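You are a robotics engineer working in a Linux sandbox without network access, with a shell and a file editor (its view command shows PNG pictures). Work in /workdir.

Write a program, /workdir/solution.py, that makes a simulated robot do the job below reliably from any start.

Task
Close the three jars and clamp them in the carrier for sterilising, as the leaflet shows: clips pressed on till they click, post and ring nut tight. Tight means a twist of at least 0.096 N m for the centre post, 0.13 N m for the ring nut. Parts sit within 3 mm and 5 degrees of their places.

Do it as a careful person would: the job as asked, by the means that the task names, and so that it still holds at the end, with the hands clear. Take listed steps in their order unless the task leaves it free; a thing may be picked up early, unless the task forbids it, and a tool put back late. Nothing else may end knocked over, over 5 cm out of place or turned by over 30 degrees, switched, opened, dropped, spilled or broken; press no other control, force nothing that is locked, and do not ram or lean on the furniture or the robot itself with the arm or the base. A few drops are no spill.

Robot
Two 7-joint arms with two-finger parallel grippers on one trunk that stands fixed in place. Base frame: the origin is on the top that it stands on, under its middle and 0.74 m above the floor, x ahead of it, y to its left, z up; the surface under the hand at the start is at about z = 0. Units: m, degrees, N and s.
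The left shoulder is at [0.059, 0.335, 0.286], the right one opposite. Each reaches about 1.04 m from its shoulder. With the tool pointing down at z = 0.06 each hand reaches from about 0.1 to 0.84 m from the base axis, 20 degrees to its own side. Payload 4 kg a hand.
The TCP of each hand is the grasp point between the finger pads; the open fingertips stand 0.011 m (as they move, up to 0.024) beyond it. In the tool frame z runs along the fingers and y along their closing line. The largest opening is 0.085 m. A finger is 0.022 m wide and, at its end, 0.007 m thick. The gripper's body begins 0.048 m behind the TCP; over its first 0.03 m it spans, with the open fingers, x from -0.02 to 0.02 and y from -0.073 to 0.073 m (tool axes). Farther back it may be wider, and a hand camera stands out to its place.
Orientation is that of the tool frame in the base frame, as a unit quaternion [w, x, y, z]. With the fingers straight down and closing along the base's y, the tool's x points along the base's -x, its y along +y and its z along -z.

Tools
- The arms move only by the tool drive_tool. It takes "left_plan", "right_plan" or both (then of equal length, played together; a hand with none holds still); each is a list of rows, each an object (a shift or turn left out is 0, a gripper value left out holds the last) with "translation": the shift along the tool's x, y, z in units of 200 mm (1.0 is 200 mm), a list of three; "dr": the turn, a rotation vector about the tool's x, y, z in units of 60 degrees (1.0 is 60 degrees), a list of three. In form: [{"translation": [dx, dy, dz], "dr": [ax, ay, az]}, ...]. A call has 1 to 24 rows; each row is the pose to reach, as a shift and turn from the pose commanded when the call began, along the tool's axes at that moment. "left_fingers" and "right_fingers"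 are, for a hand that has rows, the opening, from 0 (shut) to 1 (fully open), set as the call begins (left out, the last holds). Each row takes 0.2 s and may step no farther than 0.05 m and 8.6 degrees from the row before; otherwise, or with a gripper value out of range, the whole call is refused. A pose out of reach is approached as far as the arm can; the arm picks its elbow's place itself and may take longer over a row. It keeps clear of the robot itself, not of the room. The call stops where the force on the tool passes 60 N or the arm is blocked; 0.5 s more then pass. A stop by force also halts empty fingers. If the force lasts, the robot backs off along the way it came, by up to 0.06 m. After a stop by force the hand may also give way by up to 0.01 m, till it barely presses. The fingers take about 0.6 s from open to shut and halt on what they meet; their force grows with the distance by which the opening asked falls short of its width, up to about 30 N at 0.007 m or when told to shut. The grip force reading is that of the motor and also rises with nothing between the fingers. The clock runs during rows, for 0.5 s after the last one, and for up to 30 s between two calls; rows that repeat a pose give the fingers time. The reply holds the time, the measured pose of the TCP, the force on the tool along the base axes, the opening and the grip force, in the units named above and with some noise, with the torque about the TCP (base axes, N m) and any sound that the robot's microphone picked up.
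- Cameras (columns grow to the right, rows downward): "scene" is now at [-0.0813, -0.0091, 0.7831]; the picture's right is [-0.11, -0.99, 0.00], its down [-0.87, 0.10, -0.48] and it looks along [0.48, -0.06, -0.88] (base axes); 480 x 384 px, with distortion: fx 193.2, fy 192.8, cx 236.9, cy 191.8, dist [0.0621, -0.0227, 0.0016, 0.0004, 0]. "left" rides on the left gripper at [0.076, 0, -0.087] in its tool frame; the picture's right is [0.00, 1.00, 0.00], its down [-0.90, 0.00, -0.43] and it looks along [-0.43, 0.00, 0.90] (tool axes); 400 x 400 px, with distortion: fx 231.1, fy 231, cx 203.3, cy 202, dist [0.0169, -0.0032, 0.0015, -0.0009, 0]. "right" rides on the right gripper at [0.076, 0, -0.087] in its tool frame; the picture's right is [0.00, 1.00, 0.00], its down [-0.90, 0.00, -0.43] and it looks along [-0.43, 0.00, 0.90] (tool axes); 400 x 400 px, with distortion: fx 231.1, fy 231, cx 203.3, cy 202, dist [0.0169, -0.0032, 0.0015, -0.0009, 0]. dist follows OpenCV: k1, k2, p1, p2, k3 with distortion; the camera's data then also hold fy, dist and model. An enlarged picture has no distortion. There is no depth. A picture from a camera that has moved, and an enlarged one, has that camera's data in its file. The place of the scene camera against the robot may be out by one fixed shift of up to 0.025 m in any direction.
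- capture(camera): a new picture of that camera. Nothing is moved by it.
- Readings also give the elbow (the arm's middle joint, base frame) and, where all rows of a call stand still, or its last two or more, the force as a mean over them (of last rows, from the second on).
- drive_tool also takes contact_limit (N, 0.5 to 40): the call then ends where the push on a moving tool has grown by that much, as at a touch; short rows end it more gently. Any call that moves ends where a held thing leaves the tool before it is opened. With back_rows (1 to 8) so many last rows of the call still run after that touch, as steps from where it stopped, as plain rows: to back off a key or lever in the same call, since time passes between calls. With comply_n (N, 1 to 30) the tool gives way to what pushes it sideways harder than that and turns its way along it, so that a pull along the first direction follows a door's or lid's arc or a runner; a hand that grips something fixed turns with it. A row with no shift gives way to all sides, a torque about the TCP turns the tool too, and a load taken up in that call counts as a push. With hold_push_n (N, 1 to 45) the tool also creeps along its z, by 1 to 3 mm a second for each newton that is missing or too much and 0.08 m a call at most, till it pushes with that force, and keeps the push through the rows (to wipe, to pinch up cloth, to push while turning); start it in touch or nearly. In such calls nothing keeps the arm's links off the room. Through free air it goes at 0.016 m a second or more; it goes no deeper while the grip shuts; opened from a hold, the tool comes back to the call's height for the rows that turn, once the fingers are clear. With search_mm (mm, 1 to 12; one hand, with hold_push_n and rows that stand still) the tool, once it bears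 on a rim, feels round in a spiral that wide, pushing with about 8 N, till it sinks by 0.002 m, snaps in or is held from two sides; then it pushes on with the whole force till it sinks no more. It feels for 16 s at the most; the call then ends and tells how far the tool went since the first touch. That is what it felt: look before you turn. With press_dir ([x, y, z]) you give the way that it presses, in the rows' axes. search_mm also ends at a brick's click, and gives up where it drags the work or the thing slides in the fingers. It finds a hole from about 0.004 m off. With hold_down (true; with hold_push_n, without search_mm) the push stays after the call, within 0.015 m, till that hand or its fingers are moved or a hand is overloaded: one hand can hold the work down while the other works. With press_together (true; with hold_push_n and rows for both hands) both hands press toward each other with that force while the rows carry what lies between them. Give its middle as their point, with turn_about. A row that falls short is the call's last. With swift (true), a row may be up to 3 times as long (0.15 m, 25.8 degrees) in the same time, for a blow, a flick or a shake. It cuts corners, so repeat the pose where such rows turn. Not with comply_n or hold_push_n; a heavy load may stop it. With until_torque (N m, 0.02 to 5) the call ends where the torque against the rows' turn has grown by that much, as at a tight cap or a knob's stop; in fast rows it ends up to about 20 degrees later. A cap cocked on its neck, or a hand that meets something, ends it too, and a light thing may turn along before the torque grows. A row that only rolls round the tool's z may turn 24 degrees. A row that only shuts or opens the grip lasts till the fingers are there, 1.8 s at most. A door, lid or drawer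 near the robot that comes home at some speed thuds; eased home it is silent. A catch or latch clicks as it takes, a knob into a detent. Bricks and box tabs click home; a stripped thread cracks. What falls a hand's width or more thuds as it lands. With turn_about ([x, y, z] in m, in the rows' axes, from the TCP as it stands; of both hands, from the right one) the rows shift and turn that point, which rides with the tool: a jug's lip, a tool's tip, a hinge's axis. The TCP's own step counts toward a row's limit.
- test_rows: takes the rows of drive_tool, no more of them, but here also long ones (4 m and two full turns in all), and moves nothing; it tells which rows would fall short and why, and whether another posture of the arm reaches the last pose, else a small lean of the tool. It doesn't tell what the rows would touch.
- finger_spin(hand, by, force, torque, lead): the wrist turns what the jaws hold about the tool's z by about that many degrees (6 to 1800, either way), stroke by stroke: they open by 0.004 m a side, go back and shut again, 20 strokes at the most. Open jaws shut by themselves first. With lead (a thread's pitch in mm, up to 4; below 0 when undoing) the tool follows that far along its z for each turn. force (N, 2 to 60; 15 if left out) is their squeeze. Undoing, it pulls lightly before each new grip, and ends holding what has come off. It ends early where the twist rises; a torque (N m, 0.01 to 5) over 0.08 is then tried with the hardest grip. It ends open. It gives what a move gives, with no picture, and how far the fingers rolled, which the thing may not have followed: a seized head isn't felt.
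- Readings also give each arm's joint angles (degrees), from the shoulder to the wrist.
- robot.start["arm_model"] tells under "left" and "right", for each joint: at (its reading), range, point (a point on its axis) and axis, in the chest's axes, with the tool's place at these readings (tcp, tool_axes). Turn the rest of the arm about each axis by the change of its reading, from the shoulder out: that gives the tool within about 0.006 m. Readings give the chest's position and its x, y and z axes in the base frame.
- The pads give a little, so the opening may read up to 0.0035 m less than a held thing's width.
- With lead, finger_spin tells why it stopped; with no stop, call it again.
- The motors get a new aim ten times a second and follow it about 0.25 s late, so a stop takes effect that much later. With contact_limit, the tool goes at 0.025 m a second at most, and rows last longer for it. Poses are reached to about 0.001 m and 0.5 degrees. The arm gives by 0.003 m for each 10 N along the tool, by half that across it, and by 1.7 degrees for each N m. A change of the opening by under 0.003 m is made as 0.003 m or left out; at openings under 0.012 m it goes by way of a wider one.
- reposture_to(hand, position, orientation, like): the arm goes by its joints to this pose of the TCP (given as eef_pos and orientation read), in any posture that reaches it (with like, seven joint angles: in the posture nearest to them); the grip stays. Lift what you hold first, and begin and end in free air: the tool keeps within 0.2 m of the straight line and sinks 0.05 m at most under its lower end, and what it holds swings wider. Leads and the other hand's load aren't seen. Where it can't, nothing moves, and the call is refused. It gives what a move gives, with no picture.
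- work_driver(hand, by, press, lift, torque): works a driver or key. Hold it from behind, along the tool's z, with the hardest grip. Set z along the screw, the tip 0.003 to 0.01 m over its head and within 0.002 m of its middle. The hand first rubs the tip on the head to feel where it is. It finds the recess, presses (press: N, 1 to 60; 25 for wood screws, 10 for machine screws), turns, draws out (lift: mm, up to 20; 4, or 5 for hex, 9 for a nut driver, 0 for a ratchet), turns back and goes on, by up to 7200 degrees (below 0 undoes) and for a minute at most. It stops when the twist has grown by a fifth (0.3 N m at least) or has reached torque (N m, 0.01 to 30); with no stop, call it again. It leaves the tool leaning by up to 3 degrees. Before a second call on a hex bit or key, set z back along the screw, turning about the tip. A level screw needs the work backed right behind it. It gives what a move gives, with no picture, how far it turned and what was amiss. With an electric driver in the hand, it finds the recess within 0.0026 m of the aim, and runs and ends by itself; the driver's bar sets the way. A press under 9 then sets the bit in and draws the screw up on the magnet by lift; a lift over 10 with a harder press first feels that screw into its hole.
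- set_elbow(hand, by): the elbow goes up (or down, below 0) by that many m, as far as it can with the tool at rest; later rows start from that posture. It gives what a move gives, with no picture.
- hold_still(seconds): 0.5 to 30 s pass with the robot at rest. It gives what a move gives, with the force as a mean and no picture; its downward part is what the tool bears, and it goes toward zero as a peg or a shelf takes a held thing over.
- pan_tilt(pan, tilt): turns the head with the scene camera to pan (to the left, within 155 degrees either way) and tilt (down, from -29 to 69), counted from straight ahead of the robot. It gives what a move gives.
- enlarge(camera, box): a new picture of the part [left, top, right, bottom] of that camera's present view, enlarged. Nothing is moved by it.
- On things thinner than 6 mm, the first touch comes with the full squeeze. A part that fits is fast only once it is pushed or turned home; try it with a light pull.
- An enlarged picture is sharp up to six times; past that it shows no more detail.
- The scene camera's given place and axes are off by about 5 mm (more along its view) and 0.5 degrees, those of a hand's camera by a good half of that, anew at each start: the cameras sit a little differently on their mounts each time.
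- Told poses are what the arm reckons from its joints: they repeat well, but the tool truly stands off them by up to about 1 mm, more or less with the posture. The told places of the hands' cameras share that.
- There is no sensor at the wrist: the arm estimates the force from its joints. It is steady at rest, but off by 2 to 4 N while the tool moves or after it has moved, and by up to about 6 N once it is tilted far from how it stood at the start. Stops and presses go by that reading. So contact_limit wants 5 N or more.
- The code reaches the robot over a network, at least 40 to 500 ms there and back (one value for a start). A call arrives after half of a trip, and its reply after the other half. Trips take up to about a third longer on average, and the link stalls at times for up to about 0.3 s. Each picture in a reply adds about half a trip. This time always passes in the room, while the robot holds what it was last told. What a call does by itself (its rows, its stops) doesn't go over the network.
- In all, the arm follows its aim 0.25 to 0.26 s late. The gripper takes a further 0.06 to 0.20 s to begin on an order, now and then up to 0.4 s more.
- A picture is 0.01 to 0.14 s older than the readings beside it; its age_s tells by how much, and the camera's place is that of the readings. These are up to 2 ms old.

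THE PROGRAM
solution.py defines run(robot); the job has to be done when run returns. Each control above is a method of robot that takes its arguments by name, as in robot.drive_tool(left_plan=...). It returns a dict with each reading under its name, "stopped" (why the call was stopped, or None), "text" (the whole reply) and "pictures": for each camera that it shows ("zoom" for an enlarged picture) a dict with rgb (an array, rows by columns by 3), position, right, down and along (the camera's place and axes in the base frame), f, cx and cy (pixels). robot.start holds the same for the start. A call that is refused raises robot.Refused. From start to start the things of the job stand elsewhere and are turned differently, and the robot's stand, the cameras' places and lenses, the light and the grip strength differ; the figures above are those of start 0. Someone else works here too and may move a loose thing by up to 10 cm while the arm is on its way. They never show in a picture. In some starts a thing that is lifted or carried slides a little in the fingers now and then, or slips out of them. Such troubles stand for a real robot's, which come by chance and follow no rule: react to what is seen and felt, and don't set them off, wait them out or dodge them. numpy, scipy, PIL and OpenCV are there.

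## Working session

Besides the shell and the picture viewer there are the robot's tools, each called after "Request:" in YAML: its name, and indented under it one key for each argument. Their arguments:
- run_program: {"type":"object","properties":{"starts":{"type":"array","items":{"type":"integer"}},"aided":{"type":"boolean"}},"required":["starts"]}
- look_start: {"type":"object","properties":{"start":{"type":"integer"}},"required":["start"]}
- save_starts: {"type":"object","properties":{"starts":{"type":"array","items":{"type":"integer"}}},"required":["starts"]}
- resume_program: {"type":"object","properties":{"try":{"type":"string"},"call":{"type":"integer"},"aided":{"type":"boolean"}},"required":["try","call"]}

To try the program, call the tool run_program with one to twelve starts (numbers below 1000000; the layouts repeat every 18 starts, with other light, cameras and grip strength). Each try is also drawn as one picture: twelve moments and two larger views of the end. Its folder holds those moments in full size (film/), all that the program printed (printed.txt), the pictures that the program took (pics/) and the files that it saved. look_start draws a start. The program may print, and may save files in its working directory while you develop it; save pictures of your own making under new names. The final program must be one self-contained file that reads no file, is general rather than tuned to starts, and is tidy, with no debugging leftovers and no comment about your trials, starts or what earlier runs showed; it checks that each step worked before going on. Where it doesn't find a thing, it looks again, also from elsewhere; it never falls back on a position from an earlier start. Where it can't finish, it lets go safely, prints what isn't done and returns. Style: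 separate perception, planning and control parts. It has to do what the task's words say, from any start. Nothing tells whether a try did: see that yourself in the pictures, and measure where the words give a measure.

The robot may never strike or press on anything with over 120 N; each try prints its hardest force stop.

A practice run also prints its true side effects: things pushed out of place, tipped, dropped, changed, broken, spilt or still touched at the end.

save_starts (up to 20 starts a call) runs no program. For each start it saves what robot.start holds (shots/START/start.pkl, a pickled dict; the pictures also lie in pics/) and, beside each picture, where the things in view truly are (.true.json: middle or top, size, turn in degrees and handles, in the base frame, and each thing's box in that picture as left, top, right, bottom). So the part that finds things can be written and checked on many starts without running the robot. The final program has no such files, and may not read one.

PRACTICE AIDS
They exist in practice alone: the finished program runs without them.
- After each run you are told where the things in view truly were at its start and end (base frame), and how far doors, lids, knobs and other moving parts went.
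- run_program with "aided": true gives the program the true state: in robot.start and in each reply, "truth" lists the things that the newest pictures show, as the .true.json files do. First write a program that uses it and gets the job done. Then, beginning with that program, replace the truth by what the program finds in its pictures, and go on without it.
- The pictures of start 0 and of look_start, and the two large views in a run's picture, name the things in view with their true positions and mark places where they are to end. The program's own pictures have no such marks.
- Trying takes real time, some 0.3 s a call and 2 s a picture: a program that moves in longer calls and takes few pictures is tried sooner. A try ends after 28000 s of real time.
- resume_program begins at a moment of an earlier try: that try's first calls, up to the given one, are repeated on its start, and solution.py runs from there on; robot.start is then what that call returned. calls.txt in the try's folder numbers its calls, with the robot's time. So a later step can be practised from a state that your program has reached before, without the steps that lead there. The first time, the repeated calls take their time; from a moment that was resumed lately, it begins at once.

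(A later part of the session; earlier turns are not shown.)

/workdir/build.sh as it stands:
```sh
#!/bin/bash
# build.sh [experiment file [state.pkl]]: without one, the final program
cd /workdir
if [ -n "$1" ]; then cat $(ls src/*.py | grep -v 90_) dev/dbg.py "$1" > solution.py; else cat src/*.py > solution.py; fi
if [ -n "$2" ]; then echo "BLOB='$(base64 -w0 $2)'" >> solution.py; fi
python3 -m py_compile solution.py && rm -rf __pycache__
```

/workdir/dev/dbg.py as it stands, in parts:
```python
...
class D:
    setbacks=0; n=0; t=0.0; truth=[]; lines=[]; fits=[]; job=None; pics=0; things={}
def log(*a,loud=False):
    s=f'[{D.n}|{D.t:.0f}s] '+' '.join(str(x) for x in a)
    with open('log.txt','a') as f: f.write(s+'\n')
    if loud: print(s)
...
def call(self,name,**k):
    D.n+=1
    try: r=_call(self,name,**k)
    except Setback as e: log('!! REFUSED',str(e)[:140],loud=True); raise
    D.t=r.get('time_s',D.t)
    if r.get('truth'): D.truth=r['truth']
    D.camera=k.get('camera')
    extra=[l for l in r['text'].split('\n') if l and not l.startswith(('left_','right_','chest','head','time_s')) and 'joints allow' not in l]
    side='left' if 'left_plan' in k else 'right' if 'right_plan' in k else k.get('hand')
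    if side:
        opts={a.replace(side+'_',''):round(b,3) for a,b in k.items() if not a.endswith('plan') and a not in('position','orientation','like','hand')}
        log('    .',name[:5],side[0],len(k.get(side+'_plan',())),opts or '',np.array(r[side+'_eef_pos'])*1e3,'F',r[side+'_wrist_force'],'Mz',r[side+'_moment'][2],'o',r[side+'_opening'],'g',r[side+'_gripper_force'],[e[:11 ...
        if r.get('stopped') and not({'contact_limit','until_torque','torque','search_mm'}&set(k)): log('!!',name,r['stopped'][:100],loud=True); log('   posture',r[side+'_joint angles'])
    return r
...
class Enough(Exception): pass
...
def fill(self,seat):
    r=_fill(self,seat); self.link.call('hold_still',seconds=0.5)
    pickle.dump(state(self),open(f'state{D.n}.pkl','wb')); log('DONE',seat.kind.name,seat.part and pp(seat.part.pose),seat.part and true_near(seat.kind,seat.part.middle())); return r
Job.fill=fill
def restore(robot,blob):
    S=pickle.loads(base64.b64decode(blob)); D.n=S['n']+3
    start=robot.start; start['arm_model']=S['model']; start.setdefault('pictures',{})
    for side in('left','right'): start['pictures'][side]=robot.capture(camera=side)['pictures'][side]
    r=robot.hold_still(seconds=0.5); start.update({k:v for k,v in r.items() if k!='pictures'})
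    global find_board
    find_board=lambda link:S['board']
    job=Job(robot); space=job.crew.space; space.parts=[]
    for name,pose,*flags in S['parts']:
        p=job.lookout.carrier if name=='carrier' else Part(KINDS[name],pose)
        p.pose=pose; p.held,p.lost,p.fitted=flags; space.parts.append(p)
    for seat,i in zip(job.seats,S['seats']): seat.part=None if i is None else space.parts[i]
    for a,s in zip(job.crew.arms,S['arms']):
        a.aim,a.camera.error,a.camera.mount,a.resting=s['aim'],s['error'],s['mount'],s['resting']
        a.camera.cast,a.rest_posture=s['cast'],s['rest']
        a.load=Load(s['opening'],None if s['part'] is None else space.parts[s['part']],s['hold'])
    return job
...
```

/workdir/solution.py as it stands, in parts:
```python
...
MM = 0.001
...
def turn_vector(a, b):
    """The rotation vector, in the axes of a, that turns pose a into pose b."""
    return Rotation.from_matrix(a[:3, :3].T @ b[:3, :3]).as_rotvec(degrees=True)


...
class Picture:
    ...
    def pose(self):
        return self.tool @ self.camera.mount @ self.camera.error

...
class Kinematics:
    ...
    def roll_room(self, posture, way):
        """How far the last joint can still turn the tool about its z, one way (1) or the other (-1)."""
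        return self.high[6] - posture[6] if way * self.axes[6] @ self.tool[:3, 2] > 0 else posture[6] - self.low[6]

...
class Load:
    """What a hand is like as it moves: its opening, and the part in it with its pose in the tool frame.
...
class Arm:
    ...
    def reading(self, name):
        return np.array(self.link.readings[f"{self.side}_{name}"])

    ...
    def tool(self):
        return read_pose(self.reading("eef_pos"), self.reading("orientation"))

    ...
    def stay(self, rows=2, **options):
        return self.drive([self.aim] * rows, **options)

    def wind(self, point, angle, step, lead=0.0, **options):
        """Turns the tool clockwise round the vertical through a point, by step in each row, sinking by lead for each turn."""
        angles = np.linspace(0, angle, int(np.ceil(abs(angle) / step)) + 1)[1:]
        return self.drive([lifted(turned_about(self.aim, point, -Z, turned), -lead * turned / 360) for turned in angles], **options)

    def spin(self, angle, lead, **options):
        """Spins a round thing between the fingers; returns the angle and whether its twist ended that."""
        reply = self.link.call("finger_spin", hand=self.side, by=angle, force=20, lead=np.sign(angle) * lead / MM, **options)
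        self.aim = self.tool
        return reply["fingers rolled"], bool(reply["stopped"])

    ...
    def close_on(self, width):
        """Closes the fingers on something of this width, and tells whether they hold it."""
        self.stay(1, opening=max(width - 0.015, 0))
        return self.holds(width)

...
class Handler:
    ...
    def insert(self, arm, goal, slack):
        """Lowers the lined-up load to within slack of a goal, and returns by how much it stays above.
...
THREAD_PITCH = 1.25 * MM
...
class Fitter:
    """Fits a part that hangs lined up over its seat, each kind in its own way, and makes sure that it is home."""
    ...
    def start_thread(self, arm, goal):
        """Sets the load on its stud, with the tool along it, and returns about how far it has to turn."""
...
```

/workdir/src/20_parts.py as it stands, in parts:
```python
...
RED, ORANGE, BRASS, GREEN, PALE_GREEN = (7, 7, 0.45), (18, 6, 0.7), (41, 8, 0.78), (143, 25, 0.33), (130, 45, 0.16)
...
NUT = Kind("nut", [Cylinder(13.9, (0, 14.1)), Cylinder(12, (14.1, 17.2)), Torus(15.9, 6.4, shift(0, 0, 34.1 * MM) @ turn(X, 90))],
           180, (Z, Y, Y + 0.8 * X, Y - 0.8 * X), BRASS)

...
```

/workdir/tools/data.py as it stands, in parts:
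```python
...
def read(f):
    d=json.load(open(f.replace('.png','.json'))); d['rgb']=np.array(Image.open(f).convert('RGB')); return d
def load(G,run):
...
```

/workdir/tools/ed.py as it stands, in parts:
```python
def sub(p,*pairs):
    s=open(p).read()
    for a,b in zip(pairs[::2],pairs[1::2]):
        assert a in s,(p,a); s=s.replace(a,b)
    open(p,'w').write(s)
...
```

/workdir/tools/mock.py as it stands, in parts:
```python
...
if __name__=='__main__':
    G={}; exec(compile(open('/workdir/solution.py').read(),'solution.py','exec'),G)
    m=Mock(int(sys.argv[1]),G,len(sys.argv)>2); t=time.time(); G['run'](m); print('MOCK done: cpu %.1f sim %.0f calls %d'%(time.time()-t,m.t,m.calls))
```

```bash
cd /workdir; cat tools/ed.py; ls runs/021_start{4,9,11,14}/state*; python3 - <<'E'
import pickle
for s in (4,9,11,14):
    d=pickle.load(open(f'shots/{s}/start.pkl','rb')); print(s,d['left_eef_pos'])
E
grep -n "finger\|spin" runs/021_start11/log.txt | cut -c1-330; python3 - <<'E'
import pickle,glob
f=sorted(glob.glob('/workdir/runs/021_start11/p/[0-9]*.pkl'),key=lambda s:int(s.split('/')[-1][:-4]))[-1]
for t in pickle.load(open(f,'rb'))['truth'][:30]:
    if any(k in t['name'] for k in ('nut','post','holder','base')): print(t)
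E
```

```text
def sub(p,*pairs):
    s=open(p).read()
    for a,b in zip(pairs[::2],pairs[1::2]):
        assert a in s,(p,a); s=s.replace(a,b)
    open(p,'w').write(s)
def between(p,a,b,new):
    s=open(p).read(); i=s.index(a); j=s.index(b,i+1) if b else len(s); open(p,'w').write(s[:i]+new+s[j:])
runs/021_start11/state1093.pkl
runs/021_start11/state211.pkl
runs/021_start11/state242.pkl
runs/021_start11/state293.pkl
runs/021_start11/state320.pkl
runs/021_start11/state409.pkl
runs/021_start11/state436.pkl
runs/021_start11/state462.pkl
runs/021_start11/state490.pkl
runs/021_start11/state517.pkl
runs/021_start11/state544.pkl
runs/021_start11/state571.pkl
runs/021_start11/state638.pkl
runs/021_start11/state739.pkl
runs/021_start11/state821.pkl
runs/021_start11/state846.pkl
runs/021_start14/state271.pkl
runs/021_start14/state399.pkl
runs/021_start14/state424.pkl
runs/021_start14/state485.pkl
runs/021_start14/state510.pkl
runs/021_start14/state536.pkl
runs/021_start14/state562.pkl
runs/021_start14/state590.pkl
runs/021_start14/state617.pkl
runs/021_start14/state644.pkl
runs/021_start14/state670.pkl
runs/021_start14/state727.pkl
runs/021_start14/state785.pkl
runs/021_start14/state899.pkl
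runs/021_start14/state924.pkl
runs/021_start4/state623.pkl
runs/021_start4/state651.pkl
runs/021_start4/state677.pkl
runs/021_start4/state702.pkl
runs/021_start4/state728.pkl
runs/021_start4/state755.pkl
runs/021_start4/state781.pkl
runs/021_start9/state245.pkl
runs/021_start9/state295.pkl
runs/021_start9/state320.pkl
runs/021_start9/state347.pkl
runs/021_start9/state373.pkl
runs/021_start9/state401.pkl
runs/021_start9/state429.pkl
runs/021_start9/state455.pkl
runs/021_start9/state524.pkl
runs/021_start9/state552.pkl
runs/021_start9/state580.pkl
runs/021_start9/state677.pkl
runs/021_start9/state737.pkl
runs/021_start9/state824.pkl
runs/021_start9/state850.pkl
4 [0.427, 0.1707, 0.2906]
9 [0.4391, 0.1372, 0.3364]
11 [0.5066, 0.1965, 0.2792]
14 [0.4502, 0.0937, 0.2759]
164:[212|385s]     . drive l 1 {'fingers': 0.353} [392.7 156.5 211.2] F [-0.4, 0.8, 1.2] Mz 0.0 o 0.0305 g 0.1 
171:[221|401s]     . drive l 1 {'fingers': 0.035} [254.8  15.6 104.9] F [-0.7, 1.9, -0.6] Mz 0.14 o 0.0173 g 29.7 
189:[235|463s]     . finge l 0 {'by': 720, 'force': 20, 'lead': np.float64(1.25), 'torque': 0.15} [405.4 -54.8 123.2] F [0.1, 0.5, -0.4] Mz 0.01 o 0.0275 g 0.1 ['fingers rolled: 720.0', 'strokes: 5']
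190:[236|527s]     . finge l 0 {'by': 720, 'force': 20, 'lead': np.float64(1.25), 'torque': 0.15} [405.1 -54.5 121.1] F [-0.6, 0.8, -0.3] Mz 0.13 o 0.0281 g 0.0 ['fingers rolled: 682.0', 'strokes: 6', 'stopped: the twist at the wrist rose to the torque asked for']
191:[237|539s]     . finge l 0 {'by': 720, 'force': 20, 'lead': np.float64(1.25), 'torque': 0.15} [405.3 -54.4 121. ] F [0.2, 0.9, -0.8] Mz -0.03 o 0.0275 g 0.0 ['fingers rolled: 2.0', 'strokes: 2', 'stopped: the twist at the wrist rose to the torque asked for']
193:[238|540s]     . drive l 1 {'fingers': 0.353} [405.3 -54.4 121. ] F [0.2, 0.8, -0.8] Mz -0.02 o 0.0308 g 0.1 
198:[243|546s]     . drive l 1 {'fingers': 0.871} [404.4 -54.6 166.2] F [-0.3, 0.5, -1.2] Mz -0.06 o 0.0745 g 0.1 
221:[268|582s]     . drive l 1 {'fingers': 0.871} [293.4  76.8 241.7] F [-0.2, 0.9, -0.7] Mz 0.06 o 0.0745 g 0.1 
226:[275|592s]     . drive l 1 {'fingers': 0.553} [446.5 132.   87.7] F [0.3, -0.8, -0.2] Mz 0.02 o 0.0616 g 29.5 
244:[289|607s]     . drive l 1 {'fingers': 0.871} [434.3  -5.4  96.8] F [0.6, 1.1, -1.8] Mz 0.04 o 0.0748 g 0.1 
250:[294|612s]     . drive l 1 {'fingers': 0.871} [434.2  -5.5 141.1] F [-0.1, 0.6, -0.6] Mz 0.04 o 0.0748 g 0.1 
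255:[301|624s]     . drive l 1 {'fingers': 0.553} [268.3 101.   86.8] F [0.1, -0.5, -0.6] Mz 0.07 o 0.0616 g 29.7 
274:[316|640s]     . drive l 1 {'fingers': 0.871} [348.9 -54.9  96.1] F [0.7, 0.2, -0.5] Mz 0.17 o 0.0748 g 0.0 
288:[330|683s]     . drive l 1 {'fingers': 0.788} [528.5 277.9 202.3] F [0.6, 1.4, 0.2] Mz 0.14 o 0.0667 g 0.0 
293:[337|693s]     . drive l 1 {'fingers': 0.471} [576.3 100.7  41.4] F [-0.4, 0.8, 0.1] Mz 0.2 o 0.0548 g 30.0 
306:[347|707s]     . drive l 1 {'fingers': 0.882} [412.4 138.1  51.6] F [-0.3, 0.7, -1.0] Mz 0.15 o 0.0748 g 0.1 
316:[358|724s]     . drive l 1 {'fingers': 0.788} [470.1 -14.2 232.9] F [-0.4, 0.5, -0.6] Mz 0.03 o 0.0667 g 0.1 
320:[364|734s]     . drive l 1 {'fingers': 0.471} [407.8 135.   50.9] F [-0.5, 1.7, -0.5] Mz 0.13 o 0.054 g 30.3 
333:[374|748s]     . drive l 1 {'fingers': 0.882} [271.8 105.2  53.4] F [1.3, 1.4, -2.7] Mz 0.18 o 0.0756 g 0.1 
343:[385|766s]     . drive l 1 {'fingers': 0.871} [237.4 -61.7 248.1] F [-0.8, -0.9, -0.7] Mz 0.1 o 0.0756 g 0.1 
347:[391|774s]     . drive l 1 {'fingers': 0.553} [270.  102.5  87.3] F [0.7, -1.0, 0.1] Mz 0.16 o 0.0616 g 30.1 
365:[405|792s]     . drive l 1 {'fingers': 0.871} [ 435.5 -104.2   96.7] F [-0.3, 0.5, -1.1] Mz 0.1 o 0.074 g 0.1 
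371:[410|798s]     . drive l 1 {'fingers': 0.259} [ 434.7 -103.7  141.4] F [-0.1, 0.7, -1.1] Mz -0.1 o 0.0216 g 0.2 
376:[417|810s]     . drive l 1 {'fingers': 0.0} [421.1 235.8  39.1] F [0.3, 1.3, -0.2] Mz 0.16 o 0.01 g 29.6 
394:[432|830s]     . drive l 1 {'fingers': 0.259} [455.1  30.5 110.1] F [-0.1, 0.5, -0.5] Mz 0.13 o 0.0216 g 0.1 
400:[437|835s]     . drive l 1 {'fingers': 0.259} [455.3  30.7 155.2] F [0.7, 0.9, 0.2] Mz -0.14 o 0.0216 g 0.1 
404:[443|846s]     . drive l 1 {'fingers': 0.0} [330.5 235.5  40.5] F [-0.6, 0.9, -0.9] Mz 0.2 o 0.01 g 29.6 
422:[458|864s]     . drive l 1 {'fingers': 0.259} [312.7 -54.4 112.6] F [0.2, 0.7, -0.4] Mz 0.03 o 0.0219 g 0.1 
428:[463|868s]     . drive l 1 {'fingers': 0.259} [325.1 -55.  155.6] F [0.1, 2.3, -1.6] Mz -0.01 o 0.0219 g 0.1 
433:[470|879s]     . drive l 1 {'fingers': 0.0} [237.6 234.4  41. ] F [-0.4, 0.3, -3.3] Mz 0.07 o 0.01 g 29.7 
452:[486|900s]     . drive l 1 {'fingers': 0.259} [ 451.4 -131.7  113.6] F [0.3, 0.3, -0.8] Mz 0.09 o 0.0219 g 0.0 
459:[492|913s]     . drive r 1 {'fingers': 0.864} [ 533.9 -315.4  440.2] F [1.1, 1.4, -0.7] Mz -0.13 o 0.0745 g 0.0 
464:[499|923s]     . drive r 1 {'fingers': 0.546} [ 449.1 -215.1   29.1] F [1.0, 1.1, 0.6] Mz -0.07 o 0.0608 g 29.8 
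482:[513|940s]     . drive r 1 {'fingers': 0.864} [434.4  -7.7 111.3] F [1.8, 1.3, 1.0] Mz -0.22 o 0.0737 g 0.0 
487:[518|946s]     . drive r 1 {'fingers': 0.864} [433.7  -8.6 156.7] F [1.8, 1.3, -2.6] Mz -0.15 o 0.0737 g 0.0 
492:[525|957s]     . drive r 1 {'fingers': 0.546} [ 365.6 -240.8   29.2] F [0.5, 0.3, -0.3] Mz -0.22 o 0.0608 g 29.9 
511:[540|973s]     . drive r 1 {'fingers': 0.864} [351.  -55.9 111.6] F [2.2, 1.2, 1.4] Mz 0.02 o 0.074 g 0.2 
516:[545|979s]     . drive r 1 {'fingers': 0.864} [351.  -56.3 157.1] F [0.9, 0.4, -1.5] Mz -0.07 o 0.074 g 0.1 
521:[552|990s]     . drive r 1 {'fingers': 0.546} [ 271.6 -239.    31.7] F [1.2, 0.1, 0.2] Mz -0.11 o 0.0608 g 29.7 
540:[567|1007s]     . drive r 1 {'fingers': 0.864} [ 436.2 -103.9  114. ] F [1.8, 0.0, 1.7] Mz 0.07 o 0.074 g 0.1 
545:[572|1014s]     . drive r 1 {'fingers': 0.941} [ 445.9 -109.9  157.5] F [0.3, 1.2, -2.0] Mz -0.07 o 0.0799 g 0.0 
555:[584|1037s]     . drive r 1 {'fingers': 0.624} [ 457.  -388.    30.4] F [1.1, 2.4, 1.5] Mz -0.6 o 0.0683 g 29.8 
574:[600|1063s]     . drive r 1 {'fingers': 1.0} [ 376.2 -252.5   34.5] F [1.3, 0.1, 0.8] Mz 0.03 o 0.0853 g 0.2 
584:[611|1081s]     . drive r 1 {'fingers': 0.353} [ 515.1 -191.4  217.4] F [1.4, 0.0, -0.8] Mz 0.07 o 0.0297 g 0.2 
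589:[618|1092s]     . drive r 1 {'fingers': 0.035} [ 365.3 -247.1   62.9] F [0.8, 1.1, -0.7] Mz -0.16 o 0.0181 g 29.9 
609:[634|1112s]     . drive r 1 {'fingers': 0.353} [434.6  -6.7 133.8] F [1.0, 0.9, 0.6] Mz 0.0 o 0.03 g 0.1 
614:[639|1131s]     . drive r 1 {'fingers': 0.184} [433.9  -7.1 171.2] F [1.4, 0.2, -2.0] Mz -0.21 o 0.0159 g 0.1 
619:[646|1142s]     . drive r 1 {'fingers': 0.0} [ 263.7 -340.8   36.7] F [0.5, 0.7, 0.3] Mz -0.12 o 0.0019 g 23.9 
635:[659|1162s]     . drive r 1 {'fingers': 0.278} [ 367.8 -208.7   36.3] F [1.3, 1.5, 1.5] Mz -0.41 o 0.024 g 0.2 
645:[670|1186s]     . drive r 1 {'fingers': 0.941} [ 520.3 -215.5  205.2] F [1.0, 0.1, -2.0] Mz -0.16 o 0.0805 g 0.0 
652:[679|1201s]     . drive r 1 {'fingers': 0.624} [ 365.9 -248.1   30.4] F [2.2, -0.9, -0.8] Mz 0.06 o 0.0683 g 29.8 
671:[695|1228s]     . drive r 1 {'fingers': 1.0} [ 356.6 -270.6   32.6] F [1.2, 0.7, 1.7] Mz -0.54 o 0.0853 g 0.1 
687:[712|1259s]     . drive r 1 {'fingers': 0.353} [290.6 -86.1 201.8] F [1.8, 1.0, 0.9] Mz -0.36 o 0.0297 g 0.0 
691:[718|1268s]     . drive r 1 {'fingers': 0.035} [ 363.1 -283.4   62.4] F [1.0, 0.9, 1.0] Mz -0.18 o 0.0181 g 29.7 
712:[735|1290s]     . drive r 1 {'fingers': 0.353} [351.  -55.4 134.1] F [1.0, 1.7, -0.7] Mz -0.1 o 0.03 g 0.0 
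718:[741|1315s]     . drive l 1 {'fingers': 0.941} [444.2 364.7 329.7] F [-0.5, 0.0, -0.7] Mz 0.05 o 0.0807 g 0.3 
723:[748|1327s]     . drive l 1 {'fingers': 0.624} [ 339.4 -354.8   32.2] F [-0.2, 0.2, 0.6] Mz 0.03 o 0.0683 g 30.1 
736:[758|1342s]     . drive l 1 {'fingers': 1.0} [375.4 137.7  31.9] F [0.9, 1.2, -1.6] Mz 0.25 o 0.0853 g 0.1 
746:[769|1359s]     . drive l 1 {'fingers': 0.941} [419.9 -14.8 207.2] F [-0.9, 0.9, -1.2] Mz -0.07 o 0.0805 g 0.0 
750:[775|1368s]     . drive l 1 {'fingers': 0.624} [361.9 132.5  31.4] F [-2.3, 0.8, 2.2] Mz 0.05 o 0.0683 g 29.8 
763:[785|1382s]     . drive l 1 {'fingers': 1.0} [423.1 146.8  35.5] F [0.8, 0.5, -1.8] Mz 0.13 o 0.0853 g 0.1 
773:[796|1399s]     . drive l 1 {'fingers': 0.353} [468.4 -14.3 221.4] F [-1.0, 0.4, -0.2] Mz -0.03 o 0.03 g 0.0 
777:[802|1407s]     . drive l 1 {'fingers': 0.035} [415.9 135.1  63.7] F [-1.4, 0.5, 0.0] Mz 0.15 o 0.0181 g 30.3 
796:[817|1426s]     . drive l 1 {'fingers': 0.353} [ 434.3 -102.8  135.3] F [-0.9, 0.4, 0.1] Mz 0.11 o 0.03 g 0.0 
801:[822|1432s]     . drive l 1 {'fingers': 0.471} [ 434.1 -101.7  171. ] F [-0.6, 0.6, -0.3] Mz -0.21 o 0.04 g 0.0 
805:[828|1440s]     . drive l 1 {'fingers': 0.153} [ 265.6 -129.8   40.2] F [0.9, 1.6, 1.1] Mz 0.23 o 0.0275 g 30.3 
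823:[842|1458s]     . drive l 1 {'fingers': 0.471} [406.5 -55.  152.6] F [-0.9, 0.5, -1.0] Mz 0.2 o 0.0397 g 0.1 
829:[847|1465s]     . drive l 1 {'fingers': 0.216} [406.6 -54.5 198. ] F [-1.2, 0.1, -0.1] Mz 0.0 o 0.0189 g 0.0 
833:[853|1474s]     . drive l 1 {'fingers': 0.0} [249.3 -34.5  64.4] F [0.0, 1.5, 0.1] Mz 0.28 o 0.0067 g 29.3 
846:[863|1486s]     . drive l 1 {'fingers': 0.311} [370.6 143.6  64. ] F [0.5, 0.5, 0.2] Mz 0.21 o 0.0265 g 0.0 
856:[874|1502s]     . drive l 1 {'fingers': 0.216} [207.3 103.4 223.6] F [-0.9, 1.3, 0.7] Mz -0.13 o 0.0184 g 0.0 
860:[880|1510s]     . drive l 1 {'fingers': 0.0} [364.3 134.3  54. ] F [0.1, 0.8, 0.4] Mz -0.02 o 0.0067 g 29.7 
879:[895|1526s]     . drive l 1 {'fingers': 0.188} [406.6 -55.1 190.1] F [-1.6, 0.7, -1.8] Mz 0.06 o 0.0165 g 0.1 
880:[896|1528s]     . drive l 1 {'fingers': 0.0} [406.  -55.4 190. ] F [-3.0, -0.4, -1.6] Mz 0.02 o 0.0067 g 29.7 
882:[898|1535s]     . drive l 1 {'fingers': 0.188} [405.4 -55.6 189.8] F [-0.6, 0.9, -1.4] Mz 0.09 o 0.0165 g 0.1 
883:[899|1536s]     . drive l 1 {'fingers': 0.0} [405.2 -54.9 189.8] F [-1.5, 3.2, -0.7] Mz 0.08 o 0.0067 g 29.8 
885:[901|1542s]     . drive l 1 {'fingers': 0.588} [404.5 -53.8 189.4] F [-0.1, 0.2, -2.4] Mz 0.0 o 0.05 g 0.2 
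887:[903|1550s]     . drive l 1 {'fingers': 0.0} [406.  -54.9 189.4] F [-1.9, -1.3, -2.0] Mz -0.09 o 0.0067 g 30.2 
889:[905|1553s]     . drive l 1 {'fingers': 0.188} [405.8 -55.  189.1] F [0.3, 0.9, -1.4] Mz 0.04 o 0.0165 g 0.1 
890:[906|1554s]     . drive l 1 {'fingers': 0.0} [405.7 -55.1 189. ] F [-0.2, 0.8, -1.5] Mz 0.03 o 0.0067 g 29.8 
892:[908|1561s]     . drive l 1 {'fingers': 0.588} [404.2 -56.1 189.2] F [-0.3, 1.2, -1.0] Mz -0.01 o 0.05 g 0.0 
894:[910|1568s]     . drive l 1 {'fingers': 0.0} [404.7 -54.3 188.8] F [0.2, -0.7, -0.6] Mz 0.04 o 0.0067 g 29.5 
896:[912|1574s]     . drive l 1 {'fingers': 0.188} [405.5 -55.  188.5] F [-0.1, 1.1, 0.0] Mz -0.12 o 0.0165 g 0.2 
897:[913|1576s]     . drive l 1 {'fingers': 0.0} [405.6 -54.9 188.6] F [0.1, 1.2, 0.5] Mz -0.05 o 0.0067 g 30.3 
899:[915|1586s]     . drive l 1 {'fingers': 0.588} [404.2 -55.9 188.5] F [-0.6, 0.6, 0.2] Mz -0.05 o 0.05 g 0.2 
901:[917|1593s]     . drive l 1 {'fingers': 0.0} [405.  -54.4 188.3] F [0.6, -1.5, 0.1] Mz 0.05 o 0.0067 g 30.0 
903:[919|1600s]     . drive l 1 {'fingers': 0.188} [405.4 -55.4 187.9] F [-1.0, 1.4, -1.2] Mz -0.06 o 0.0165 g 0.0 
904:[920|1601s]     . drive l 1 {'fingers': 0.0} [405.6 -55.3 188. ] F [-1.0, 1.5, -1.0] Mz -0.04 o 0.0067 g 29.6 
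906:[922|1611s]     . drive l 1 {'fingers': 0.588} [404.1 -55.9 187.9] F [-1.1, 1.6, -0.8] Mz -0.09 o 0.05 g 0.0 
908:[924|1618s]     . drive l 1 {'fingers': 0.0} [405.4 -54.4 187.6] F [0.3, -0.1, -0.7] Mz -0.04 o 0.0067 g 29.9 
910:[926|1622s]     . drive l 1 {'fingers': 0.188} [405.3 -54.4 187.4] F [-1.1, 1.7, -0.4] Mz -0.07 o 0.0165 g 0.1 
911:[927|1623s]     . drive l 1 {'fingers': 0.0} [405.3 -54.5 187.5] F [-1.1, 1.8, -0.3] Mz -0.08 o 0.0067 g 29.7 
914:[929|1626s]     . drive l 1 {'fingers': 0.188} [405.3 -54.4 187.4] F [-1.4, 1.3, -1.3] Mz 0.0 o 0.0165 g 0.2 
915:[930|1627s]     . drive l 1 {'fingers': 0.0} [405.3 -54.5 187.4] F [-1.2, 1.3, -1.3] Mz -0.01 o 0.0067 g 30.3 
917:[932|1634s]     . drive l 1 {'fingers': 0.588} [404.3 -53.5 187.7] F [-0.8, 0.8, -0.7] Mz 0.08 o 0.05 g 0.2 
919:[934|1641s]     . drive l 1 {'fingers': 0.0} [404.6 -55.5 187.9] F [-0.1, 0.7, -0.8] Mz 0.04 o 0.0067 g 30.1 
921:[936|1647s]     . drive l 1 {'fingers': 0.188} [405.  -55.  187.9] F [0.2, 0.5, -0.7] Mz -0.08 o 0.0165 g 0.0 
922:[937|1649s]     . drive l 1 {'fingers': 0.0} [405.3 -54.6 187.9] F [0.5, 0.7, -0.8] Mz -0.05 o 0.0067 g 30.1 
924:[939|1655s]     . drive l 1 {'fingers': 0.588} [404.1 -54.4 188.7] F [0.3, 0.7, -0.7] Mz -0.06 o 0.05 g 0.0 
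926:[941|1662s]     . drive l 1 {'fingers': 0.0} [404.6 -55.4 188.2] F [0.1, 0.4, -0.6] Mz -0.03 o 0.0067 g 29.6 
928:[943|1669s]     . drive l 1 {'fingers': 0.188} [406.3 -55.  188.5] F [-1.3, 1.5, -1.1] Mz -0.13 o 0.0165 g 0.1 
929:[944|1671s]     . drive l 1 {'fingers': 0.0} [406.3 -55.  188.5] F [-1.3, 1.5, -1.0] Mz -0.13 o 0.0067 g 29.5 
931:[946|1678s]     . drive l 1 {'fingers': 0.588} [405.8 -53.9 188.8] F [-0.4, 1.7, -0.7] Mz 0.0 o 0.05 g 0.0 
933:[948|1684s]     . drive l 1 {'fingers': 0.0} [404.8 -55.  189.2] F [-0.5, 1.6, 0.3] Mz 0.03 o 0.0067 g 29.6 
935:[950|1691s]     . drive l 1 {'fingers': 0.188} [405.2 -54.4 189.3] F [-1.6, 1.4, -0.1] Mz 0.02 o 0.0165 g 0.0 
936:[951|1692s]     . drive l 1 {'fingers': 0.0} [405.5 -54.6 189.2] F [-1.6, 1.3, -0.2] Mz 0.01 o 0.0067 g 29.6 
938:[953|1699s]     . drive l 1 {'fingers': 0.588} [403.8 -53.9 190.1] F [-0.1, 0.7, -0.3] Mz 0.0 o 0.0505 g 0.0 
940:[955|1706s]     . drive l 1 {'fingers': 0.0} [404.4 -55.3 189.7] F [-0.3, 0.3, -0.3] Mz -0.05 o 0.0067 g 30.2 
942:[957|1712s]     . drive l 1 {'fingers': 0.188} [404.5 -54.4 190. ] F [0.3, 0.6, -0.2] Mz 0.06 o 0.0165 g 0.0 
943:[958|1714s]     . drive l 1 {'fingers': 0.0} [404.7 -54.3 189.9] F [0.4, 0.7, -0.2] Mz 0.0 o 0.0067 g 30.2 
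955:[968|1734s]     . drive l 1 {'fingers': 0.311} [362.9 134.2  53.6] F [-0.9, 0.1, 0.0] Mz 0.1 o 0.0265 g 0.1 
965:[979|1751s]     . drive l 1 {'fingers': 0.216} [242.9  30.4 223. ] F [-0.9, 1.8, -0.8] Mz 0.0 o 0.0184 g 0.0 
970:[986|1763s]     . drive l 1 {'fingers': 0.0} [362.8 133.6  53.4] F [0.1, 2.3, -1.8] Mz 0.08 o 0.0067 g 29.8 
988:[1000|1777s]     . drive l 1 {'fingers': 0.188} [405.1 -54.4 189.8] F [0.2, 1.1, -1.1] Mz 0.1 o 0.0165 g 0.0 
989:[1001|1778s]     . drive l 1 {'fingers': 0.0} [405.1 -54.3 189.7] F [0.1, 1.2, -1.0] Mz 0.09 o 0.0067 g 30.1 
991:[1003|1786s]     . drive l 1 {'fingers': 0.188} [406.4 -55.  189.6] F [-2.2, 0.3, -0.1] Mz 0.12 o 0.0165 g 0.0 
992:[1004|1787s]     . drive l 1 {'fingers': 0.0} [406.  -55.2 189.4] F [-2.8, 0.0, -0.5] Mz 0.13 o 0.0067 g 29.5 
994:[1006|1794s]     . drive l 1 {'fingers': 0.188} [404.5 -55.1 189. ] F [-0.5, 0.9, -0.1] Mz 0.12 o 0.0165 g 0.1 
995:[1007|1795s]     . drive l 1 {'fingers': 0.0} [404.4 -55.1 189. ] F [-0.7, 1.1, 0.0] Mz 0.13 o 0.0067 g 29.7 
997:[1009|1802s]     . drive l 1 {'fingers': 0.588} [404.6 -54.2 188.7] F [-1.4, 1.1, -1.0] Mz 0.08 o 0.05 g 0.0 
999:[1011|1809s]     . drive l 1 {'fingers': 0.0} [405.9 -55.3 188.5] F [-1.0, -0.4, -0.8] Mz 0.0 o 0.0067 g 29.9 
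1001:[1013|1817s]     . drive l 1 {'fingers': 0.188} [404.9 -55.1 188.2] F [-0.6, 1.5, -1.4] Mz 0.05 o 0.0165 g 0.1 
1002:[1014|1819s]     . drive l 1 {'fingers': 0.0} [404.8 -55.1 188.1] F [-0.8, 1.6, -1.4] Mz 0.05 o 0.0067 g 30.1 
1004:[1016|1826s]     . drive l 1 {'fingers': 0.588} [405.2 -55.7 188.2] F [-0.9, 2.1, -0.1] Mz 0.0 o 0.0505 g 0.2 
1006:[1018|1833s]     . drive l 1 {'fingers': 0.0} [405.8 -55.  188.3] F [-2.2, -1.2, -0.6] Mz -0.05 o 0.0067 g 29.4 
1008:[1020|1842s]     . drive l 1 {'fingers': 0.188} [405.8 -54.9 188.1] F [-1.1, -0.2, -1.6] Mz 0.08 o 0.0165 g 0.0 
1009:[1021|1843s]     . drive l 1 {'fingers': 0.0} [405.7 -54.9 188. ] F [-1.3, 0.0, -1.6] Mz 0.08 o 0.0067 g 29.8 
1011:[1023|1850s]     . drive l 1 {'fingers': 0.588} [404.8 -55.8 187.6] F [-0.8, 1.9, -0.4] Mz -0.01 o 0.05 g 0.0 
1013:[1025|1857s]     . drive l 1 {'fingers': 0.0} [405.8 -54.7 188.1] F [-2.9, 0.0, -0.4] Mz 0.08 o 0.0067 g 29.6 
1015:[1027|1864s]     . drive l 1 {'fingers': 0.188} [405.9 -54.7 187.9] F [-0.6, 1.0, -1.5] Mz 0.02 o 0.0165 g 0.2 
1016:[1028|1865s]     . drive l 1 {'fingers': 0.0} [405.8 -54.7 187.9] F [-0.8, 1.2, -1.4] Mz 0.02 o 0.0067 g 29.4 
1018:[1030|1872s]     . drive l 1 {'fingers': 0.588} [405.4 -55.1 187.6] F [-0.1, 0.3, -0.8] Mz -0.07 o 0.05 g 0.1 
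1020:[1032|1879s]     . drive l 1 {'fingers': 0.0} [406.3 -55.2 186.9] F [-1.5, -0.6, -2.1] Mz 0.04 o 0.0067 g 29.8 
1022:[1034|1886s]     . drive l 1 {'fingers': 0.188} [407.  -55.4 186.6] F [-0.6, 0.1, -1.1] Mz 0.09 o 0.0165 g 0.0 
1023:[1035|1887s]     . drive l 1 {'fingers': 0.0} [406.4 -54.7 186.6] F [-1.7, 2.4, -0.6] Mz 0.07 o 0.0067 g 30.0 
1025:[1037|1894s]     . drive l 1 {'fingers': 0.588} [405.5 -55.6 186.2] F [-0.9, 0.8, -1.2] Mz -0.04 o 0.05 g 0.1 
1027:[1039|1901s]     . drive l 1 {'fingers': 0.0} [406.2 -55.1 186.4] F [-2.6, -0.5, -0.9] Mz 0.01 o 0.0067 g 29.8 
1029:[1041|1908s]     . drive l 1 {'fingers': 0.188} [406.9 -55.7 186.4] F [-1.1, 0.7, -1.4] Mz 0.04 o 0.0165 g 0.0 
1030:[1042|1909s]     . drive l 1 {'fingers': 0.0} [406.4 -54.9 186.2] F [-2.4, 2.8, -1.2] Mz 0.01 o 0.0067 g 29.7 
1032:[1044|1917s]     . drive l 1 {'fingers': 0.588} [405.1 -55.6 186.1] F [0.6, 0.9, -0.5] Mz 0.05 o 0.05 g 0.2 
1034:[1046|1924s]     . drive l 1 {'fingers': 0.0} [406.3 -55.2 185.9] F [-3.8, -0.7, -1.0] Mz 0.07 o 0.0067 g 29.6 
1036:[1048|1930s]     . drive l 1 {'fingers': 0.188} [406.8 -55.9 185.7] F [-1.0, 0.8, 0.5] Mz -0.01 o 0.0165 g 0.0 
1037:[1049|1932s]     . drive l 1 {'fingers': 0.0} [406.5 -55.1 185.8] F [-2.4, 3.2, 0.8] Mz -0.02 o 0.0067 g 29.6 
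1039:[1051|1938s]     . drive l 1 {'fingers': 0.588} [405.5 -55.6 185.5] F [-0.3, 0.8, 0.3] Mz 0.05 o 0.05 g 0.0 
1041:[1053|1945s]     . drive l 1 {'fingers': 0.0} [406.2 -55.  185.3] F [-2.6, -0.4, -0.8] Mz 0.01 o 0.0067 g 30.2 
1043:[1055|1952s]     . drive l 1 {'fingers': 0.188} [407.  -55.8 185.1] F [0.3, -0.2, -0.2] Mz -0.05 o 0.0165 g 0.1 
1044:[1056|1954s]     . drive l 1 {'fingers': 0.0} [406.9 -55.2 185. ] F [-1.2, 2.2, 0.3] Mz -0.06 o 0.0067 g 29.7 
1046:[1058|1961s]     . drive l 1 {'fingers': 0.588} [405.8 -55.7 184.8] F [0.6, -0.3, 0.1] Mz -0.07 o 0.05 g 0.0 
1048:[1060|1968s]     . drive l 1 {'fingers': 0.0} [404.8 -54.  184.9] F [-0.2, 0.6, -0.8] Mz -0.07 o 0.0067 g 29.9 
1050:[1062|1976s]     . drive l 1 {'fingers': 0.188} [405.8 -53.4 184.9] F [0.3, 1.1, -1.2] Mz 0.06 o 0.0165 g 0.0 
1051:[1063|1977s]     . drive l 1 {'fingers': 0.0} [406.6 -53.8 184.8] F [2.1, -0.4, -0.9] Mz 0.09 o 0.0067 g 29.7 
1053:[1065|1984s]     . drive l 1 {'fingers': 0.588} [406.1 -54.7 184.6] F [-1.1, 1.6, -1.0] Mz -0.03 o 0.05 g 0.0 
1055:[1067|1991s]     . drive l 1 {'fingers': 0.0} [404.3 -53.9 184.3] F [-0.1, 0.9, -1.8] Mz -0.03 o 0.0067 g 29.8 
1057:[1069|1999s]     . drive l 1 {'fingers': 0.188} [405.7 -53.  183.9] F [-0.8, 0.0, -1.4] Mz 0.03 o 0.0165 g 0.0 
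1058:[1070|2000s]     . drive l 1 {'fingers': 0.0} [406.7 -53.8 183.8] F [1.1, -1.6, -0.8] Mz -0.03 o 0.0067 g 30.0 
1060:[1072|2008s]     . drive l 1 {'fingers': 0.588} [406.3 -55.4 183.2] F [-0.2, 0.9, -0.6] Mz 0.07 o 0.05 g 0.0 
1062:[1074|2015s]     . drive l 1 {'fingers': 0.0} [404.1 -53.7 183.7] F [0.1, 1.4, -1.4] Mz -0.02 o 0.0067 g 30.0 
1064:[1076|2022s]     . drive l 1 {'fingers': 0.188} [405.9 -53.  183.3] F [-0.8, 0.0, -0.4] Mz -0.16 o 0.0165 g 0.1 
1065:[1077|2023s]     . drive l 1 {'fingers': 0.0} [406.5 -53.5 183.3] F [1.6, 0.1, -0.1] Mz -0.06 o 0.0067 g 29.8 
1067:[1079|2034s]     . drive l 1 {'fingers': 0.588} [406.7 -55.6 182.8] F [-0.2, 0.3, -0.7] Mz -0.13 o 0.0505 g 0.0 
1069:[1081|2041s]     . drive l 1 {'fingers': 0.0} [404.1 -53.8 182.4] F [0.9, 2.4, -0.4] Mz 0.0 o 0.0067 g 29.6 
1071:[1083|2048s]     . drive l 1 {'fingers': 0.188} [405.5 -53.2 182.4] F [0.1, 0.2, -0.9] Mz 0.01 o 0.0165 g 0.1 
1072:[1084|2049s]     . drive l 1 {'fingers': 0.0} [406.1 -53.8 182.2] F [1.9, -1.5, -1.0] Mz -0.03 o 0.0067 g 29.3 
1074:[1086|2053s]     . drive l 1 {'fingers': 0.188} [406.6 -54.4 182.1] F [0.2, 0.8, -1.5] Mz -0.02 o 0.0165 g 0.1 
1075:[1087|2054s]     . drive l 1 {'fingers': 0.0} [406.7 -54.5 182.1] F [0.3, 0.6, -1.5] Mz -0.07 o 0.0067 g 30.0 
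1078:[1089|2057s]     . drive l 1 {'fingers': 0.216} [406.7 -54.5 182.1] F [-0.5, 0.8, -1.5] Mz 0.11 o 0.0184 g 0.0 
{'name': 'three-armed holder', 'centre': [0.413, -0.044, 0.131], 'size': [0.122, 0.106, 0.016], 'yaw': 147.0, 'tilt': 0, 'foot_top_z': [0.123, 0.139]}
{'name': 'centre post', 'centre': [0.405, -0.055, 0.087], 'size': [0.018, 0.018, 0.124], 'yaw': -58.0, 'tilt': 0, 'foot_top_z': [0.025, 0.15]}
{'name': 'ring nut', 'centre': [0.405, -0.055, 0.166], 'size': [0.04, 0.028, 0.054], 'yaw': -155.0, 'tilt': 0, 'foot_top_z': [0.139, 0.193]}
{'name': 'carrier base', 'centre': [0.405, -0.055, 0.025], 'size': [0.196, 0.196, 0.029], 'yaw': -90.0, 'tilt': 0, 'foot_top_z': [0.01, 0.039]}
```

```bash
cd /workdir; python3 - <<'E'
import sys; sys.path.insert(0,'tools')
from ed import *
sub('src/20_parts.py','180, (Z, Y, Y + 0.8 * X, Y - 0.8 * X), BRASS)','180, (Z, Y - 0.29 * Z, Y + 0.8 * X, Y - 0.8 * X), BRASS)')
sub('dev/dbg.py',"""    D.t=r.get('time_s',D.t)
""","""    D.t=r.get('time_s',D.t)
    if name in('drive_tool','reposture_to'):
        with open('moves.pkl','ab') as f: pickle.dump((D.n,name,k,{a:b for a,b in self.before.items() if 'joint' in a or 'eef' in a or 'orient' in a},{a:b for a,b in r.items() if 'joint' in a or 'eef' in a or 'orient' in a or a=='stopped'}),f)
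    if D.t>globals().get('SIM_LIMIT',3200) or time.time()-D.t0>60*globals().get('REAL_LIMIT',110): raise Enough('out of time')
""","""    D.n+=1
""","""    D.n+=1; self.before=self.readings
""","setbacks=0; n=0;","t0=time.time(); setbacks=0; n=0;",
"def restore(robot,blob):\n    S=pickle.loads(base64.b64decode(blob)); D.n=S['n']+3","def restore(robot,blob,fresh=False):\n    S=pickle.loads(base64.b64decode(blob)); D.n=3 if fresh else S['n']+3",
"""        a.load=Load(s['opening'],None""","""        if fresh: a.aim,a.resting,a.rest_posture=a.tool,False,a.posture; continue
        a.load=Load(s['opening'],None""")
E
cat > dev/exp_nut.py <<'E'
def true_yaws(job):
    job.link.call('capture',camera='scene')
    return {t['name'].split()[-1]:(t['yaw'],round(t['centre'][0]*1e3),round(t['centre'][1]*1e3),round(t['centre'][2]*1e3)) for t in D.truth if t['name'].split()[-1] in('nut','post','holder','base')}
def mz(arm,n=6):
    L=[]
    for _ in range(n): arm.link.call('hold_still',seconds=0.5); L.append(arm.reading('moment')[2])
    return '%.2f+-%.2f'%(np.mean(L),np.std(L))
def screw_post(self,arm,goal):
    global POST_TORQUE
    POST_TORQUE={4:0.15,11:0.2,9:0.25,14:0.3}[WHO]
    _screw_post(self,arm,goal); log('post',POST_TORQUE,true_yaws(D.job),loud=True)
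    if WHO==4:
        for tq in (0.15,0.2,0.25,0.3,0.4,0.5,0.7,1.0):
            r=arm.spin(40,THREAD_PITCH,torque=tq); log('ladder',tq,r,true_yaws(D.job),loud=True)
            if not r[1]: break
        raise Enough()
_screw_post=Fitter.screw_post; Fitter.screw_post=screw_post
def regrip(arm,axis,need=105):
    if arm.kinematics.roll_room(arm.posture,1)<need:
        arm.stay(1,opening=0.05); arm.wind(axis,-180,7.5)
    else: arm.stay(1,opening=0.016)
    assert arm.close_on(arm.load.opening)
def stroke(arm,axis,angle,step,tq):
    regrip(arm,axis,angle+15); before=arm.tool
    st=arm.wind(axis,angle,step,THREAD_PITCH,until_torque=tq)['stopped']
    a=Rotation.from_matrix(before[:3,:3].T@arm.tool[:3,:3]).as_rotvec(degrees=True)[2]%360
    return (a if a<300 else a-360),bool(st)
def screw_nut(self,arm,goal):
    self.start_thread(arm,goal); axis=arm.load.part.pose[:3,3]; turned=0; L=[]
    while turned<1950:
        a,st=stroke(arm,axis,min(170,2000-turned),7.1,{11:0.5,9:0.3,14:0.4}[WHO]); turned+=a; L.append('%.0f%s'%(a,'!'*st))
        if len(L)>25: break
    log('fast',' '.join(L),'%.0f'%turned,true_yaws(D.job),loud=True)
    if WHO==11:
        a,st=stroke(arm,axis,2120-turned,3.75,0.4); turned+=a; regrip(arm,axis,110); log('at %.0f'%turned,mz(arm),true_yaws(D.job),loud=True)
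        for i in range(30):
            arm.wind(axis,3,1.5,THREAD_PITCH); turned+=3; m=mz(arm); y=true_yaws(D.job); log('at %.0f'%turned,m,[v[0] for v in y.values()])
            if abs(float(m.split('+')[0]))>0.9: break
        log('last %.0f'%turned,m,y,loud=True)
    if WHO==9:
        for tq in (0.2,0.2,0.2,0.2,0.2,0.3):
            regrip(arm,axis,130); before=arm.tool; r=arm.spin(90,THREAD_PITCH,torque=tq)
            log('spin',tq,r,'%.0f'%turn_vector(before,arm.tool)[2],true_yaws(D.job),loud=True)
    if WHO==14:
        for tq in (0.25,)*7+(0.35,0.35,0.5,0.5):
            r=stroke(arm,axis,48,2,tq); log('slow',tq,'%.0f'%r[0],r[1],mz(arm,3),true_yaws(D.job),loud=True)
Fitter.screw_nut=screw_nut
def run(robot):
    global WHO,SIM_LIMIT,LIMIT
    SIM_LIMIT=1300; LIMIT=4
    WHO={0.427:4,0.4391:9,0.5066:11,0.4502:14}[robot.start['left_eef_pos'][0]]
    try:
        job=restore(robot,BLOBS[WHO],fresh=True)
        job.seats[-2].offset[2]=98.5*MM
        for seat in (job.seats[0],job.seats[-2],job.seats[-1]): job.fill(seat)
    except Exception: log(traceback.format_exc()[-300:],loud=True)
    log('END real %.0f min'%((time.time()-D.t0)/60),loud=True)
E
./build.sh dev/exp_nut.py; python3 - <<'E'
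import base64
B={s:base64.b64encode(open(f'/workdir/runs/021_start{s}/state{n}.pkl','rb').read()).decode() for s,n in ((4,623),(9,245),(11,211),(14,271))}
open('/workdir/solution.py','a').write('BLOBS='+repr(B)+'\n')
E
python3 -c "import ast;ast.parse(open('/workdir/solution.py').read())"; grep -n "next_move" runs/021_start14/log.txt | head -8 | cut -c1-170;  grep -n "next_move" runs/021_start9/log.txt | tail -4 | cut -c1-170
```

```text
223:[271|732s] next_move left post (255.0,15.0,10.0|y1.1 t0.0) w18/0 pitch 0->0 SEAT (404.6,-55.3,24.3|y44.7 t0.0) cost 39 cpu 0.6
327:[367|902s] next_move left post (256.2,14.3,10.0|y-1.6 t0.0) w18/0 pitch 0->0 SEAT (405.1,-55.2,24.9|y60.0 t0.0) cost 70 cpu 0.5
364:[399|1081s] next_move left jar (489.1,116.2,10.0|y-14.5 t0.0) w62/0 pitch 0->0 SEAT (431.9,-7.4,19.9|y-45.1 t0.0) cost 27 cpu 1.9
392:[424|1120s] next_move left jar (373.4,100.5,10.0|y-1.3 t0.0) w62/0 pitch 0->0 SEAT (345.0,-56.1,19.5|y-15.1 t0.0) cost 31 cpu 1.1
429:[460|1184s] next_move left jar (365.2,91.5,10.0|y-6.6 t0.0) w62/0 pitch 0->0 SEAT (345.0,-56.1,19.5|y-15.1 t0.0) cost 44 cpu 1.1
457:[485|1224s] next_move left jar (233.4,101.6,10.0|y-5.7 t0.0) w62/0 pitch 0->0 SEAT (430.8,-105.5,19.6|y-14.7 t0.0) cost 93 cpu 0.7
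485:[510|1263s] next_move left seal (465.0,234.8,18.0|y-180.0 t0.0) w10/0 pitch 15->15 SEAT (430.6,-6.9,90.0|y60.3 t0.0) cost 234 cpu 1.1
513:[536|1307s] next_move left seal (369.1,235.3,18.0|y-179.9 t0.0) w10/0 pitch 15->15 SEAT (345.1,-56.6,90.1|y-179.7 t0.0) cost 243 cpu 0.6
1304:[1288|2853s] next_move left nut (318.6,144.8,10.0|y157.4 t0.0) w6/0 pitch 0->0 SEAT (405.5,-57.4,136.6|y120.4 t0.0) cost 697 cpu 0.5
1481:[1460|3333s] next_move left nut (318.0,148.2,10.0|y156.8 t0.0) w6/0 pitch 0->0 SEAT (405.9,-57.4,136.6|y-134.6 t0.0) cost 713 cpu 0.5
1635:[1610|3761s] next_move left nut (315.7,148.0,10.0|y156.3 t0.0) w6/0 pitch 0->0 SEAT (405.8,-57.9,136.5|y105.4 t0.0) cost 1010 cpu 0.4
1853:    self.make(persist(self.next_move, seat, tries=self.DEAD_ENDS), seat)
```

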